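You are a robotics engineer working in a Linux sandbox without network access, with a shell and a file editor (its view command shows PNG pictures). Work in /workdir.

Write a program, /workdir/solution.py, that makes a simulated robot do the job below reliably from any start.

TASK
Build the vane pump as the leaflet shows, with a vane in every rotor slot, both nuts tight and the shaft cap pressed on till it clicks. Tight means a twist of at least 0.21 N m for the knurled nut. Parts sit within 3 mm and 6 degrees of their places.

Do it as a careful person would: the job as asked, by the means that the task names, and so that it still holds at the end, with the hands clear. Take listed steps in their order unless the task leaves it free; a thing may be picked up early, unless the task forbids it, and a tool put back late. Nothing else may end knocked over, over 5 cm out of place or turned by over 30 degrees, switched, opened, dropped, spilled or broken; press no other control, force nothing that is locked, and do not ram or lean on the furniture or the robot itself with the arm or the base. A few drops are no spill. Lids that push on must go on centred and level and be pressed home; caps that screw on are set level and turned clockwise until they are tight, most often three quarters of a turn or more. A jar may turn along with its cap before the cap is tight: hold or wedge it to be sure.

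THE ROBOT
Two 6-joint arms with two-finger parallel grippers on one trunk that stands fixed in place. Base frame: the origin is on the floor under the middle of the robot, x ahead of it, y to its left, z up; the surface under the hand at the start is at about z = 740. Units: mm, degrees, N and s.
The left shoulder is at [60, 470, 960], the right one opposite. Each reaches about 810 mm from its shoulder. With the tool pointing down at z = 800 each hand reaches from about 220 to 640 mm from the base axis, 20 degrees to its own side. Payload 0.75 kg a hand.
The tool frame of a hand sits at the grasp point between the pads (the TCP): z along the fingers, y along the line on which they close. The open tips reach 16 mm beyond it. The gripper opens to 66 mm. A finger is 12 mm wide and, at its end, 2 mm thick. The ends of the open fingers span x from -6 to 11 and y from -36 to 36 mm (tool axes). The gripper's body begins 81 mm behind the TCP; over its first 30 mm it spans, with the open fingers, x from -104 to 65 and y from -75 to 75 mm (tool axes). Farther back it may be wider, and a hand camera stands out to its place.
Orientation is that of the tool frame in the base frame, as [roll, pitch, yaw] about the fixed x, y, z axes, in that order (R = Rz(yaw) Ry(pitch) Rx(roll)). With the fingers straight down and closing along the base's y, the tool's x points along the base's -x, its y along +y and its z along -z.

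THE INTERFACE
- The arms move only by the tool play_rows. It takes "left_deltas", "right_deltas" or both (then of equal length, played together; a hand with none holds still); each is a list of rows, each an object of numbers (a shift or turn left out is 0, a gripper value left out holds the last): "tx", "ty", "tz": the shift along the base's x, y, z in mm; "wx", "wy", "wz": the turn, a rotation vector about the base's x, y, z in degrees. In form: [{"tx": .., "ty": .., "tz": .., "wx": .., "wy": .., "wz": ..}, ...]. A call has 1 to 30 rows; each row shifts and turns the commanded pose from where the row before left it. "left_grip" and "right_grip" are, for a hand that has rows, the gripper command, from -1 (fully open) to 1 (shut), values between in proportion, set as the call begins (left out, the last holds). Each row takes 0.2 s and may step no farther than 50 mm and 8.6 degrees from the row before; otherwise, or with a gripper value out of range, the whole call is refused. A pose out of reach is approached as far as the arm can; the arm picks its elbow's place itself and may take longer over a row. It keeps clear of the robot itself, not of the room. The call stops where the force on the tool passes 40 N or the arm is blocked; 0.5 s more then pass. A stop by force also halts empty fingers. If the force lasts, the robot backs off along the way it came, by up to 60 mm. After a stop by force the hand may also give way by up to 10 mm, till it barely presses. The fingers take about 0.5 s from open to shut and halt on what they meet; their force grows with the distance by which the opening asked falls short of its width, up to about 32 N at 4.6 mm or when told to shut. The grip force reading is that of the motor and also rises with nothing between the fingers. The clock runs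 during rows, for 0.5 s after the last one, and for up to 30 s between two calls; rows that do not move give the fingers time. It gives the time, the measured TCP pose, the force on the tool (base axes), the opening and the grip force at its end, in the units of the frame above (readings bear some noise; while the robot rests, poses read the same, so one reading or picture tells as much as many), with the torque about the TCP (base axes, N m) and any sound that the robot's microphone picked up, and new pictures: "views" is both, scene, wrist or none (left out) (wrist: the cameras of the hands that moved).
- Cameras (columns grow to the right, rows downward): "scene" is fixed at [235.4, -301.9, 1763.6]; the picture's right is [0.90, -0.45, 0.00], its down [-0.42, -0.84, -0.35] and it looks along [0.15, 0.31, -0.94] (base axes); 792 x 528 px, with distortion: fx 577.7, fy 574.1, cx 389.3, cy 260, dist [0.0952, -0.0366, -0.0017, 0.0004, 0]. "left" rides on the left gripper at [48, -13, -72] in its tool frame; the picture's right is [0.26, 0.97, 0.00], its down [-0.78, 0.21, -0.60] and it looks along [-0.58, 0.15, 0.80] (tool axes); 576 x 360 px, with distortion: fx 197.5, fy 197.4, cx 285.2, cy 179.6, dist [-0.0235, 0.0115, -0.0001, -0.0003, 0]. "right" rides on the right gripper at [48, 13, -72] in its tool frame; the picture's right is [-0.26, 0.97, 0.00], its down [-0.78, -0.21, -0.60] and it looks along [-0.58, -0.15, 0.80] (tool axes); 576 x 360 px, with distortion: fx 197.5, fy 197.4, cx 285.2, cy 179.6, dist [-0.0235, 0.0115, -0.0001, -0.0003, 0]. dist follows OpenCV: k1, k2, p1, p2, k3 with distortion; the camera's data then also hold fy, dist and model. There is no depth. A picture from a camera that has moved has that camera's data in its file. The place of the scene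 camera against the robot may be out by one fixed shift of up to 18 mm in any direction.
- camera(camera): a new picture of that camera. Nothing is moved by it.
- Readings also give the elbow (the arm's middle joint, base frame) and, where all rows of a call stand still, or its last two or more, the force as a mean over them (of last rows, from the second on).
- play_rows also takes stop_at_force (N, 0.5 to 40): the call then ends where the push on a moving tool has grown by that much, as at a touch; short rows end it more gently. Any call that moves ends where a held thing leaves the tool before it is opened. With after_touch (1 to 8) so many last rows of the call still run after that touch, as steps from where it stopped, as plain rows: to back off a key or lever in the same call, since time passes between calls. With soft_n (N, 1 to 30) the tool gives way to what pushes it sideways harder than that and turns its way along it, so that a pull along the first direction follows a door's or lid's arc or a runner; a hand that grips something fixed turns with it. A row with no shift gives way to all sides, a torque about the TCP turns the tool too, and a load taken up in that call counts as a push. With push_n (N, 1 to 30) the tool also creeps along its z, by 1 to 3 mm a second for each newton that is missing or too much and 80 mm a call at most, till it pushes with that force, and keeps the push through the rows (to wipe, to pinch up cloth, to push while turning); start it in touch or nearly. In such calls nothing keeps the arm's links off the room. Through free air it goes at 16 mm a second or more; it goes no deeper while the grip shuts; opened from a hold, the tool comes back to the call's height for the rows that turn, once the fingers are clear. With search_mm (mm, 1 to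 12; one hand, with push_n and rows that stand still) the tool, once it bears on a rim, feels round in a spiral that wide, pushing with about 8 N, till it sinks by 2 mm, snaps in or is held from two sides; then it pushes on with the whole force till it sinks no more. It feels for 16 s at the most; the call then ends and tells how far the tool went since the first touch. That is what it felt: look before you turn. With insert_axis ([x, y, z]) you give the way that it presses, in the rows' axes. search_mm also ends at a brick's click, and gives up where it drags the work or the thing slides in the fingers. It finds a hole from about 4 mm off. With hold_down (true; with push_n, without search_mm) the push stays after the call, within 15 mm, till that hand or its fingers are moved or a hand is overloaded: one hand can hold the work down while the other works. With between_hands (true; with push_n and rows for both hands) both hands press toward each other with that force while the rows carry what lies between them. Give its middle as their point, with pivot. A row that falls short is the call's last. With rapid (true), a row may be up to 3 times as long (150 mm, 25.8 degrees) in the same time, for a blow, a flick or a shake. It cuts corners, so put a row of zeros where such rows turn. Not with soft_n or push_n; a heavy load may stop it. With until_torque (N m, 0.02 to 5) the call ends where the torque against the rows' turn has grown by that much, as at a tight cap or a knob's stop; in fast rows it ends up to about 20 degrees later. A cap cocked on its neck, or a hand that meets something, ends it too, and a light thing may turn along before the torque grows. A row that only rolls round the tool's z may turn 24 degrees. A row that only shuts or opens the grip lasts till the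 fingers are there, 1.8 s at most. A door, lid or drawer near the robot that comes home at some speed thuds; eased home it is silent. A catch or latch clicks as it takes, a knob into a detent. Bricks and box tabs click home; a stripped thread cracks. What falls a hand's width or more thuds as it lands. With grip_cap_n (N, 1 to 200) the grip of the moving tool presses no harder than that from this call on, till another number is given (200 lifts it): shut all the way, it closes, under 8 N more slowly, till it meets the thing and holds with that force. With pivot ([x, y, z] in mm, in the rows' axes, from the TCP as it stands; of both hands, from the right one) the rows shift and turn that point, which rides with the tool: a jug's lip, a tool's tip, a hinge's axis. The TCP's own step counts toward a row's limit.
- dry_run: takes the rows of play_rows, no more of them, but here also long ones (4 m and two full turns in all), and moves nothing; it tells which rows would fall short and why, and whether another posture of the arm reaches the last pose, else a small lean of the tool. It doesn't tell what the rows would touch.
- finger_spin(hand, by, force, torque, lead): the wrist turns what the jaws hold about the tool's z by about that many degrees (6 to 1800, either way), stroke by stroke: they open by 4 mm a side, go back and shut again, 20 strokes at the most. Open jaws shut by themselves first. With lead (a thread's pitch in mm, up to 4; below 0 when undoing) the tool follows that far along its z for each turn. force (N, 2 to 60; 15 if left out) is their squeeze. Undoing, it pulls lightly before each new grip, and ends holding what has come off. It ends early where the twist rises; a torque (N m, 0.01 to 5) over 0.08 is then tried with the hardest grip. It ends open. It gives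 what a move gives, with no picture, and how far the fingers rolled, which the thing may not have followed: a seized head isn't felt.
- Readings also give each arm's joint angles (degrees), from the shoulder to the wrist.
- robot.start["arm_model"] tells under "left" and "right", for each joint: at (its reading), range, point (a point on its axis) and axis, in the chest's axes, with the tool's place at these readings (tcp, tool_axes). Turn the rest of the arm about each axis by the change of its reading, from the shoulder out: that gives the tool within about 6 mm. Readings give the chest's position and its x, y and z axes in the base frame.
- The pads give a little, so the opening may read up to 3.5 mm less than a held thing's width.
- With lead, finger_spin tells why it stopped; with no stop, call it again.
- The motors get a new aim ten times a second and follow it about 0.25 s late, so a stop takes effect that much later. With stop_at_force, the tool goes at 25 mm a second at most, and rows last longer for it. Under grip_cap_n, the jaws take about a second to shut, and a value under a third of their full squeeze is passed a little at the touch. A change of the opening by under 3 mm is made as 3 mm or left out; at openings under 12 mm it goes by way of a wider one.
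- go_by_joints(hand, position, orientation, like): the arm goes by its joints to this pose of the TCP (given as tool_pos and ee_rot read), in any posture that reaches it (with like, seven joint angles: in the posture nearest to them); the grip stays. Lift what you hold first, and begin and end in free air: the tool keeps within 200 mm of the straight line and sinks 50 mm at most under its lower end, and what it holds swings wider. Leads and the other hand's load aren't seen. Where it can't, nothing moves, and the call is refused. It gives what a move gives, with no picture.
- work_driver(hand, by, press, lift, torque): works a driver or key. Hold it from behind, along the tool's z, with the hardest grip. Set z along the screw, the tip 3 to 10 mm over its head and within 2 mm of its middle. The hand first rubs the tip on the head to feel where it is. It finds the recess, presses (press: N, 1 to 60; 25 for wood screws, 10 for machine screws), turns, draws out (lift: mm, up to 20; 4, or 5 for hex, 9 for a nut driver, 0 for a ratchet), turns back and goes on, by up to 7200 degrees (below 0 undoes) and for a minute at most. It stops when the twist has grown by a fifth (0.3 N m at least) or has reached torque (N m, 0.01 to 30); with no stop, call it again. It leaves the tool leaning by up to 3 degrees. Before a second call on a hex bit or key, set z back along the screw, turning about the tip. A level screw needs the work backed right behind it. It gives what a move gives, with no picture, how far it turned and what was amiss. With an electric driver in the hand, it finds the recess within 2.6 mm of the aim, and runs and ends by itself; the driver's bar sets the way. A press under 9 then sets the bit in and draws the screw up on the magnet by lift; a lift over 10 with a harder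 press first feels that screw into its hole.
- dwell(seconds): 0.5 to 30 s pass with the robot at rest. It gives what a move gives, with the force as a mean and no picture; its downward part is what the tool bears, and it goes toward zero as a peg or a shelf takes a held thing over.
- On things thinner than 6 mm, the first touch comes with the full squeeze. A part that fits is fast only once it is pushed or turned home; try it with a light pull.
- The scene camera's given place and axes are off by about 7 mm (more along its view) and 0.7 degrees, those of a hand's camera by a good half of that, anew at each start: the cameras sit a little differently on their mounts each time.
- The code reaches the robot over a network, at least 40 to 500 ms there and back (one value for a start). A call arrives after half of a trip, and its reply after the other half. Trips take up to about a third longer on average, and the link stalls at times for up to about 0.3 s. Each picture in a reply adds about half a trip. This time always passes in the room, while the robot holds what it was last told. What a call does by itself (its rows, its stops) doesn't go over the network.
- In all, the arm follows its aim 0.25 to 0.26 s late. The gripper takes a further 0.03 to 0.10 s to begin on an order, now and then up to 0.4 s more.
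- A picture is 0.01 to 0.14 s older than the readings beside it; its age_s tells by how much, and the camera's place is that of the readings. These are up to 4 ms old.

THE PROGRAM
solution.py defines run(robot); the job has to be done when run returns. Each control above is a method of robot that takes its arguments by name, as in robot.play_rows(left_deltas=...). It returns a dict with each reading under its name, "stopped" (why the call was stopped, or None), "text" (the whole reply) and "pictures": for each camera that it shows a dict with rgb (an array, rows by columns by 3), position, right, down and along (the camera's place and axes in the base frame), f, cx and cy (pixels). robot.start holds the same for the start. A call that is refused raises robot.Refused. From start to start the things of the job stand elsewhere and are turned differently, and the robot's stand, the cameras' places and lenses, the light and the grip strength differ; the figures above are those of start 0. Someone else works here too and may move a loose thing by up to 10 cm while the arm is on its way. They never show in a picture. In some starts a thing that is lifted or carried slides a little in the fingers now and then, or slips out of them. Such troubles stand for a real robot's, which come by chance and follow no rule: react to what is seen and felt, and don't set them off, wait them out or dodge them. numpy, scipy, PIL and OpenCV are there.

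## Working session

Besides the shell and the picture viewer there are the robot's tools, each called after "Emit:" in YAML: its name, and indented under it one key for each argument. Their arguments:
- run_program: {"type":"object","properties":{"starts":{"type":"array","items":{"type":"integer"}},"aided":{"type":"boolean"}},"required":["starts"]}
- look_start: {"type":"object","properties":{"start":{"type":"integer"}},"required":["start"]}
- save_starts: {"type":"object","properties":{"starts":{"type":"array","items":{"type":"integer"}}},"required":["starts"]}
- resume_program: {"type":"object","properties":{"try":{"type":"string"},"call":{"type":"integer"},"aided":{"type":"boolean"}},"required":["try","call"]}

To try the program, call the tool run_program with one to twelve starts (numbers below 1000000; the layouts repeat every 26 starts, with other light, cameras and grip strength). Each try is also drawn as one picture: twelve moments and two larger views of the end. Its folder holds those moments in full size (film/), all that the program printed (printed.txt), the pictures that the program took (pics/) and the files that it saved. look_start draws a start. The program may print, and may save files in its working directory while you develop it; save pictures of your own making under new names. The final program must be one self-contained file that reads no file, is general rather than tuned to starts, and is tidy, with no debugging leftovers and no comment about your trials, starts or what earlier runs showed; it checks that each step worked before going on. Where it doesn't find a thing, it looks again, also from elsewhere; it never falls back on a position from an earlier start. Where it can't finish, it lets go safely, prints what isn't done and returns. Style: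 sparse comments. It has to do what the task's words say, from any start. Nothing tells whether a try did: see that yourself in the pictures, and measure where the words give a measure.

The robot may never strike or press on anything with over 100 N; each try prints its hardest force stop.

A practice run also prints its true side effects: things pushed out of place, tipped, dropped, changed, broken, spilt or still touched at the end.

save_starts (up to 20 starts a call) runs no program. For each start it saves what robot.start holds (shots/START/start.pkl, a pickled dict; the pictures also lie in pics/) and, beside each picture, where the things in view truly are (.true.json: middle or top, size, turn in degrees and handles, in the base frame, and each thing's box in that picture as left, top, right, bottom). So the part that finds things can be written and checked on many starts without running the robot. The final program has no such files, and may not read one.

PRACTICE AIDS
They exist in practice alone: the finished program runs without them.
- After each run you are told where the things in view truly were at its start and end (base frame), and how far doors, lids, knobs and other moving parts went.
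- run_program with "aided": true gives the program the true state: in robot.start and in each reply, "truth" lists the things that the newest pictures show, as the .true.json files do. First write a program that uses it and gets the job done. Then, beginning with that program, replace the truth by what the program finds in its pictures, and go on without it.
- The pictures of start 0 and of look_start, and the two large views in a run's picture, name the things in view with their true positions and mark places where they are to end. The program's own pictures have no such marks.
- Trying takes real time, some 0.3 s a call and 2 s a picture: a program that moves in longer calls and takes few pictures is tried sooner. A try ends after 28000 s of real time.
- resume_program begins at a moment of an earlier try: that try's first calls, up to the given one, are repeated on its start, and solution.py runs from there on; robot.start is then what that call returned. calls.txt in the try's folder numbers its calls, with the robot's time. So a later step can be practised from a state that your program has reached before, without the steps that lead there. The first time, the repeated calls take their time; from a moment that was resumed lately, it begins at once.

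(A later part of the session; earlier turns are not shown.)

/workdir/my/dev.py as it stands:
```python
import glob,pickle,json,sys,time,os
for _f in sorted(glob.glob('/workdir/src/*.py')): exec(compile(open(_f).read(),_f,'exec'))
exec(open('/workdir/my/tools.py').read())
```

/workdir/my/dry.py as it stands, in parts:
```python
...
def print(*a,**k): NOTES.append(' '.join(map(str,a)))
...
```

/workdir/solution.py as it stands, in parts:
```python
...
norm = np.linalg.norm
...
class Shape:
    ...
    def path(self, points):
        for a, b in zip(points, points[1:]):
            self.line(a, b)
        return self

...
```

```bash
cd /workdir; cmp solution.py /tmp/w/sol_056.py && echo same056; ls -la --time-style=full-iso runs/056_start10*/printed.txt runs/056_start1058/solution.py | cut -c30-; cat /tmp/w/cr.py; cat my/pp.py; cat my/vanes.py; ls runs/056_start1058/pics | tail -90 | grep png | tr '\n' ' '; echo; ls runs/056_start1060/pics | grep png | tail -190 | tr '\n' ' '
```

```text
same056
69 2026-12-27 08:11:51.087505094 +0000 runs/056_start1039/printed.txt
74 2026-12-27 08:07:00.811492851 +0000 runs/056_start1050/printed.txt
19 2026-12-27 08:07:22.195493753 +0000 runs/056_start1051/printed.txt
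19 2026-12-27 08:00:35.627476604 +0000 runs/056_start1052/printed.txt
89 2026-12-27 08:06:50.699492424 +0000 runs/056_start1053/printed.txt
19 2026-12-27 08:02:42.207481943 +0000 runs/056_start1054/printed.txt
78 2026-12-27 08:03:52.999484929 +0000 runs/056_start1055/printed.txt
22 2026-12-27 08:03:47.483484696 +0000 runs/056_start1056/printed.txt
19 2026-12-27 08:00:29.187476333 +0000 runs/056_start1057/printed.txt
02 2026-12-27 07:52:06.847455145 +0000 runs/056_start1058/printed.txt
43 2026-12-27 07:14:35.501679155 +0000 runs/056_start1058/solution.py
87 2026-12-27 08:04:16.239485909 +0000 runs/056_start1059/printed.txt
92 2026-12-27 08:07:18.343493590 +0000 runs/056_start1060/printed.txt
import cv2,json,sys,numpy as np
run=sys.argv[1];P=np.array([*map(float,sys.argv[2].split(','))]);ims=[]
for f in sys.argv[3:]:
    n='runs/%s/pics/%03d_%s'%(run,int(f[:-1]),{'l':'left','r':'right'}[f[-1]])
    j=json.load(open(n+'.json'));j=j.get('camera',j) if 'position' not in j else j
    d=P-np.array(j['position']);C=np.array([d@j['right'],d@j['down'],d@j['along']])
    u,v=j['f']*C[:2]/C[2]+(j['cx'],j['cy']);r=int(200*55/np.linalg.norm(d))
    c=cv2.getRectSubPix(cv2.imread(n+'.png'),(2*r,2*r),(float(np.clip(u,0,575)),float(np.clip(v,0,359))))
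    c=cv2.resize(np.uint8(255*(c/255.)**.7),(300,300),interpolation=cv2.INTER_CUBIC);cv2.putText(c,f,(4,14),0,.5,(0,255,255),1);ims.append(c)
while len(ims)%6: ims.append(ims[0]*0)
cv2.imwrite('my/a.png',np.vstack([np.hstack(ims[i:i+6]) for i in range(0,len(ims),6)]))
import cv2,sys,numpy as np
run,cols,sc=sys.argv[1],int(sys.argv[2]),float(sys.argv[3])
ims=[]
for f in sys.argv[4:]:
    n={'l':'left','r':'right','s':'scene'}[f[-1]]
    im=cv2.resize(cv2.imread('runs/%s/pics/%03d_%s.png'%(run,int(f[:-1]),n)),(576,360))
    im=cv2.resize(im,None,fx=sc,fy=sc,interpolation=cv2.INTER_AREA);cv2.putText(im,f,(5,16),0,.5,(255,255,0),1);ims.append(im)
while len(ims)%cols: ims.append(ims[0]*0)
cv2.imwrite('my/a.png',np.vstack([np.hstack(ims[i:i+cols]) for i in range(0,len(ims),cols)]))
# vanes.py RUN start:x,y ... : the last close views of the rotor before it is covered
exec(open('/workdir/my/dev.py').read())
ims=[]
for a in sys.argv[2:]:
    s,xy=a.split(':');P=np.array([*map(float,xy.split(',')),832.]);best=[]
    fs=sorted(glob.glob('runs/%s_start%s/pics/*t.png'%(sys.argv[1],s)),key=lambda f:int(os.path.basename(f).split('_')[0]))
    for f in fs[len(fs)//3:int(len(fs)*float(os.environ.get("U",.8)))]:
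        j=json.load(open(f[:-4]+'.json'));j=j.get('camera',j) if 'position' not in j else j
        d=P-np.array(j['position']);C=np.array([d@j['right'],d@j['down'],d@j['along']])
        if C[2]<50 or norm(d)>190 or -d[2]<0.6*norm(d): continue
        u,v=j['f']*C[:2]/C[2]+(j['cx'],j['cy'])
        if not(40<u<536 and 30<v<330): continue
        im=cv2.imread(f);r=int(200*48/norm(d));c=cv2.getRectSubPix(im,(2*r,2*r),(u,v))
        b,g,rr=cv2.split(np.log(np.float32(cv2.GaussianBlur(c,(0,0),1))+4));m=((rr-g>0.3)&(rr-g<0.9)&(g<4.8)&(g>3.2)&(b-g>-0.8)).astype(np.uint8)
        n=(cv2.connectedComponentsWithStats(m)[2][1:,4]>0.0015*m.size).sum()
        if n>=3 and m.mean()<0.12: best.append((f,c))
    for f,c in best[-int(os.environ.get("N",2)):]:
        c=cv2.resize(np.uint8(255*(c/255.)**.7),(300,300),interpolation=cv2.INTER_CUBIC);cv2.putText(c,s+' '+os.path.basename(f)[:-4],(4,14),0,.5,(0,255,255),1);ims.append(c)
while len(ims)%6: ims.append(ims[0]*0)
cv2.imwrite('my/a.png',np.vstack([np.hstack(ims[i:i+6]) for i in range(0,len(ims),6)]))
819_left.png 819_right.png 821_left.png 821_right.png 827_left.png 829_left.png 832_left.png 834_left.png 838_left.png 840_left.png 842_left.png 844_left.png 846_left.png 849_right.png 851_right.png 855_left.png 855_right.png 857_left.png 857_right.png 859_left.png 859_right.png 861_left.png 861_right.png 864_left.png 864_right.png 870_left.png 872_left.png 874_left.png 876_left.png 880_left.png 882_left.png 884_left.png 888_right.png 891_right.png 894_left.png 894_right.png 896_left.png 896_right.png 898_left.png 898_right.png 900_left.png 900_right.png 902_left.png 902_right.png 907_left.png 
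736_right.png 739_left.png 739_right.png 741_left.png 741_right.png 743_left.png 743_right.png 745_left.png 745_right.png 747_left.png 747_right.png 749_left.png 749_right.png 751_left.png 751_right.png 753_left.png 753_right.png 755_left.png 755_right.png 757_left.png 757_right.png 760_left.png 760_right.png 763_left.png 763_right.png 765_left.png 765_right.png 767_left.png 767_right.png 770_left.png 770_right.png 772_left.png 772_right.png 774_left.png 774_right.png 776_left.png 776_right.png 778_left.png 778_right.png 780_left.png 780_right.png 783_left.png 783_right.png 787_right.png 791_right.png 792_right.png 794_right.png 796_right.png 798_right.png 800_right.png 804_right.png 806_right.png 811_left.png 811_right.png 814_right.png 819_right.png 820_right.png 822_right.png 824_right.png 828_right.png 832_right.png 835_left.png 835_right.png 837_left.png 837_right.png 839_left.png 839_right.png 841_left.png 841_right.png 843_left.png 843_right.png 846_left.png 846_right.png 849_left.png 849_right.png 852_left.png 852_right.png 854_left.png 854_right.png 856_left.png 856_right.png 858_left.png 858_right.png 860_left.png 860_right.png 864_left.png 864_right.png 867_left.png 867_right.png 870_left.png 870_right.png 872_left.png 872_right.png 874_left.png 874_right.png 876_left.png 876_right.png 879_left.png 879_right.png 882_left.png 882_right.png 884_left.png 884_right.png 886_left.png 886_right.png 889_left.png 889_right.png 892_left.png 892_right.png 895_left.png 895_right.png 897_left.png 897_right.png 899_left.png 899_right.png 901_left.png 901_right.png 903_left.png 903_right.png 905_left.png 905_right.png 908_left.png 908_right.png 911_left.png 911_right.png 914_left.png 914_right.png 916_left.png 916_right.png 918_left.png 918_right.png 921_left.png 921_right.png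 923_left.png 923_right.png 925_left.png 925_right.png 927_left.png 927_right.png 930_left.png 930_right.png 933_left.png 933_right.png 936_left.png 936_right.png 938_left.png 938_right.png 940_left.png 940_right.png 942_left.png 942_right.png 945_left.png 945_right.png 947_left.png 947_right.png 950_left.png 950_right.png 952_left.png 952_right.png 954_left.png 954_right.png 956_left.png 956_right.png 958_left.png 958_right.png 960_left.png 960_right.png 962_left.png 962_right.png 967_right.png 971_right.png 973_right.png 975_right.png 977_right.png 980_right.png 982_right.png 985_left.png 985_right.png 987_left.png 987_right.png 989_left.png 989_right.png 991_left.png 991_right.png 993_left.png 993_right.png 996_left.png 996_right.png 999_left.png 999_right.png 
```

View /workdir/runs/056_start1058/film.png

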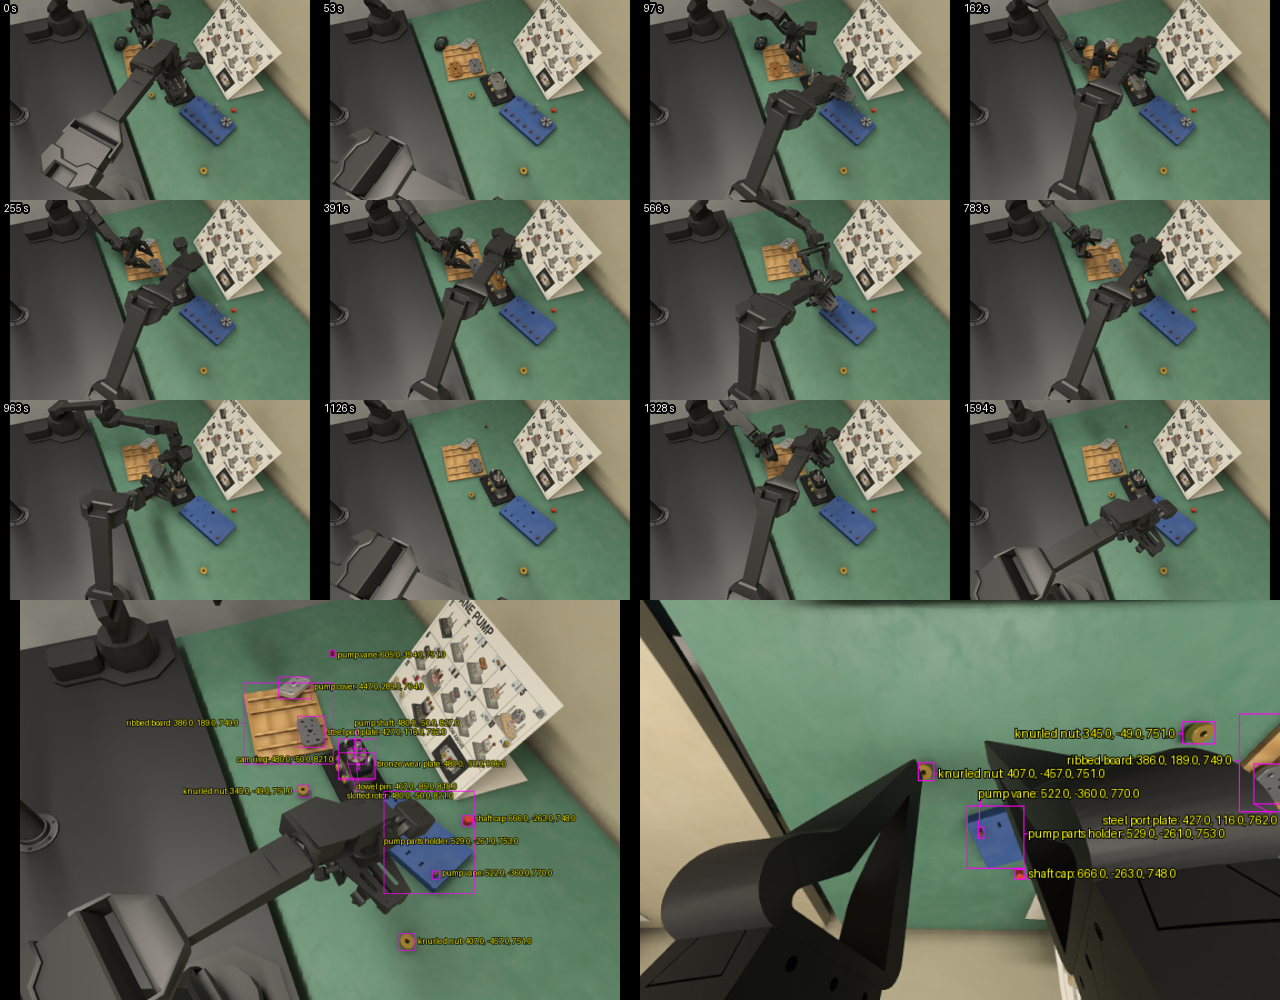

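View /workdir/runs/056_start1060/film.png

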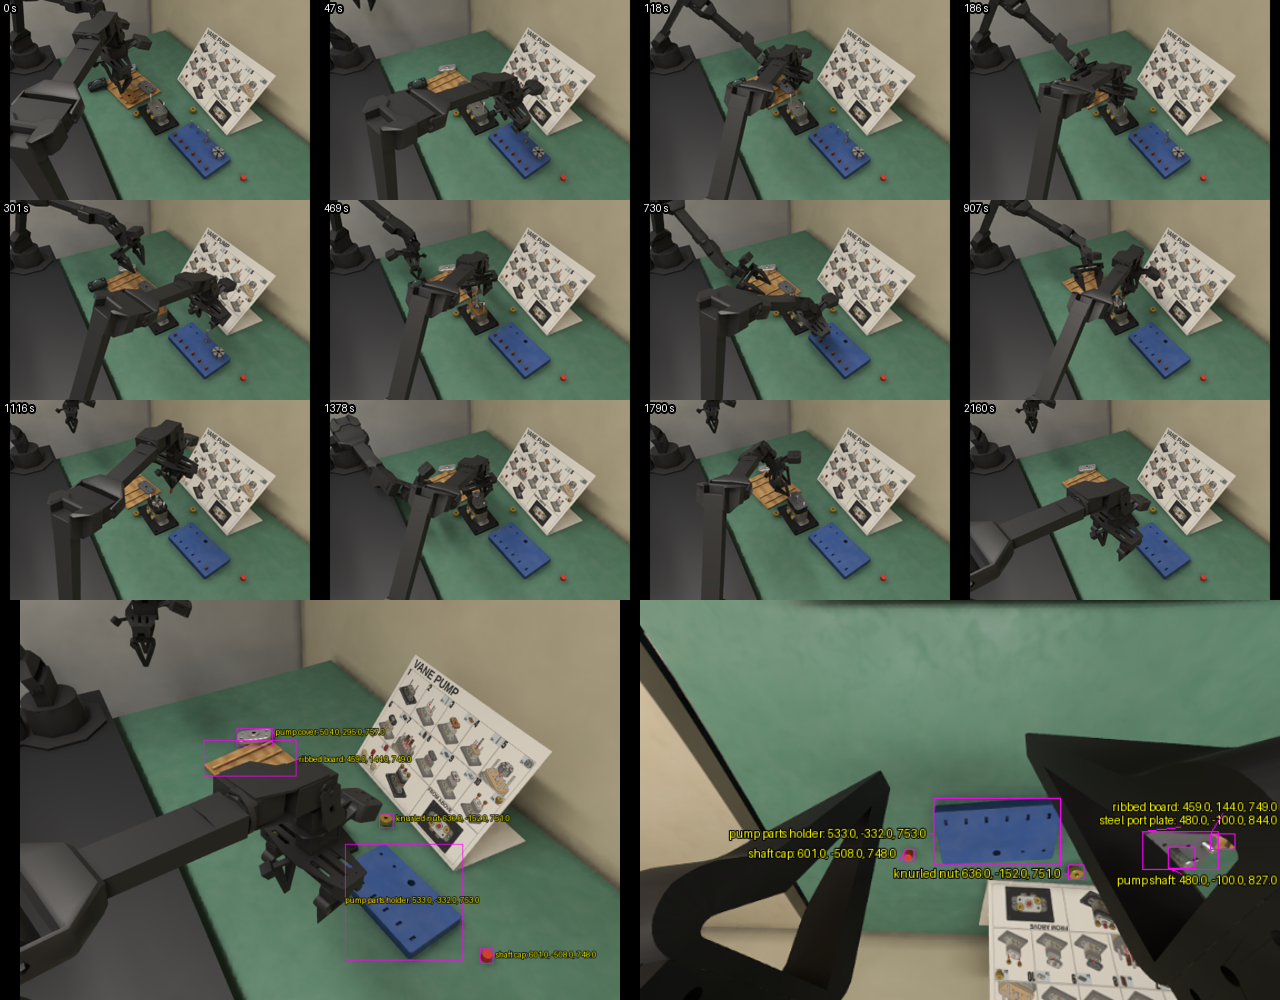

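```bash
cd /workdir; export OMP_NUM_THREADS=1; rm -f my/a.png; N=2 U=.76 timeout 60 python my/vanes.py 056 1039:480,-50 1050:480,-100 1051:480,100 1052:480,-100 1053:480,50 1054:530,0 1055:480,0 1056:480,50 1057:530,0 1059:480,-50 1060:480,-100; ls my/a.png
```

```text
my/a.png
```

View /workdir/my/a.png

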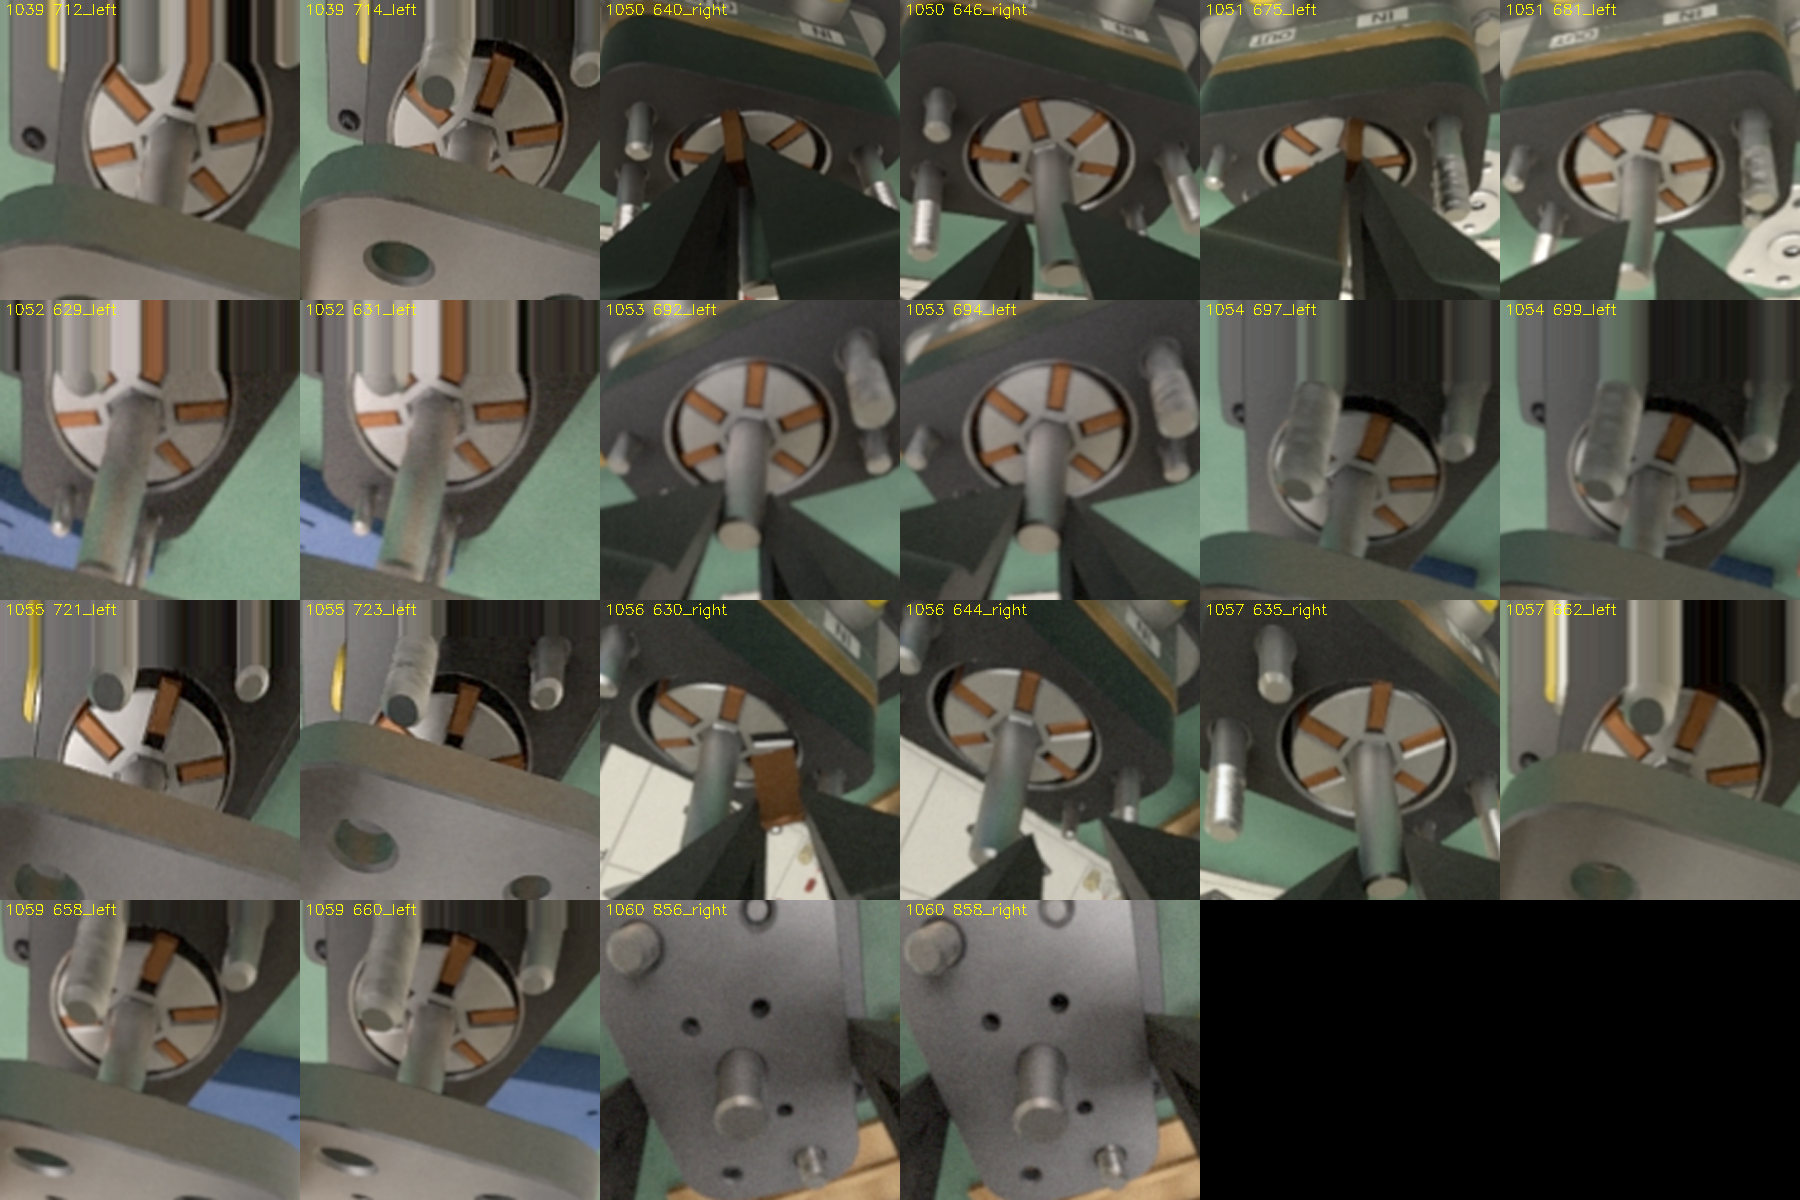

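```bash
cd /workdir; export OMP_NUM_THREADS=1; rm -f my/a.png; L=$(python - <<'E'
import glob,json,os,numpy as np
o=[]
for f in sorted(glob.glob('runs/056_start1060/pics/*t.json')):
    n=int(os.path.basename(f).split('_')[0]) if os.path.basename(f)[0].isdigit() else 0
    if not 540<=n<=700: continue
    j=json.load(open(f));j=j.get('camera',j) if 'position' not in j else j
    d=np.array([490,-93,835])-j['position'];r=np.linalg.norm(d)
    if r<200 and d@j['along']>.75*r and -d[2]>.5*r: o.append('%d%s'%(n,os.path.basename(f).split('_')[1][0]))
print(*o[::max(1,len(o)//24+ (len(o)%24>0))][:24])
E
); echo $L; timeout 30 python /tmp/w/cr.py 056_start1060 490,-93,835 $L; cmp solution.py runs/056_start1060/solution.py && echo "file = tested file"
```

```text
540r 544r 549r 553r 560r 564r 571r 574r 581r 585r 616r 620r 625r 629r 649r 654r 658r 664r 671r 677r
file = tested file
```

View /workdir/my/a.png

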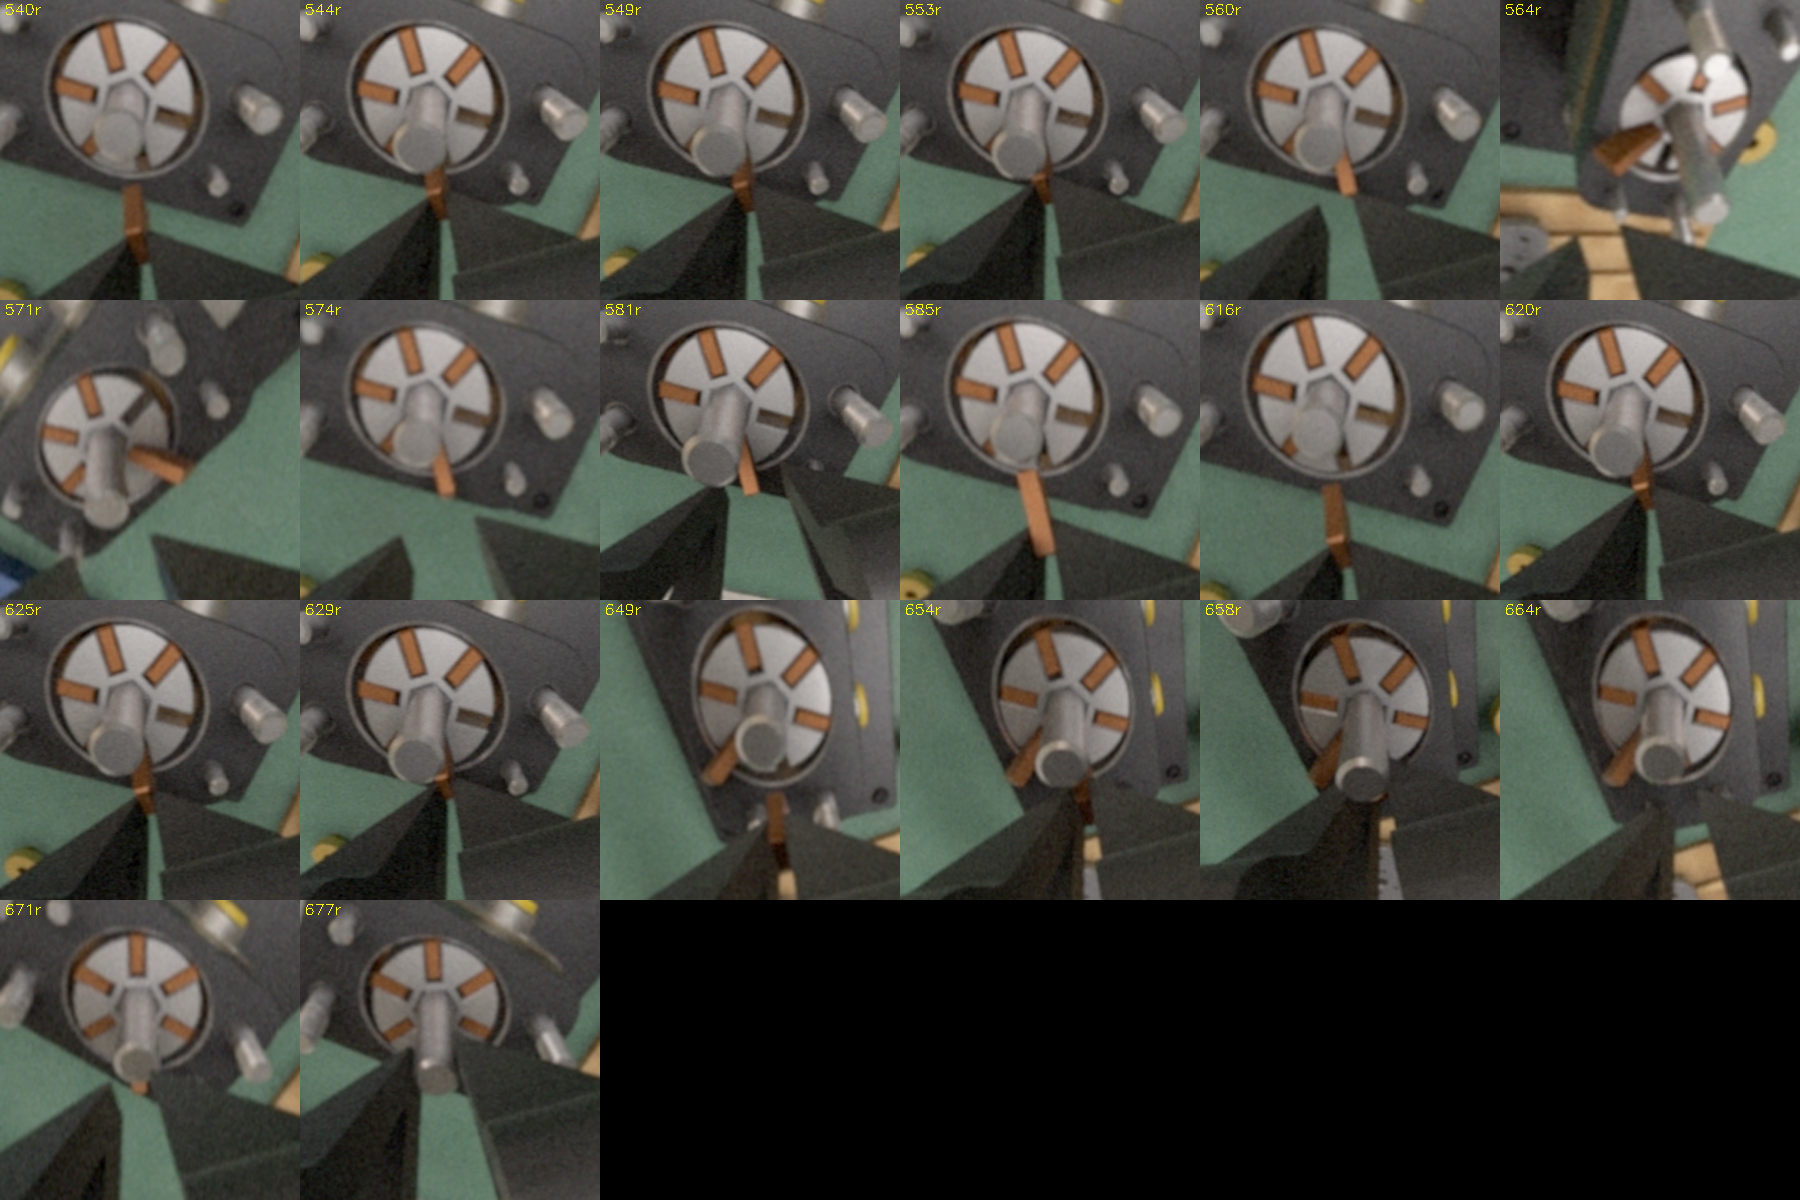

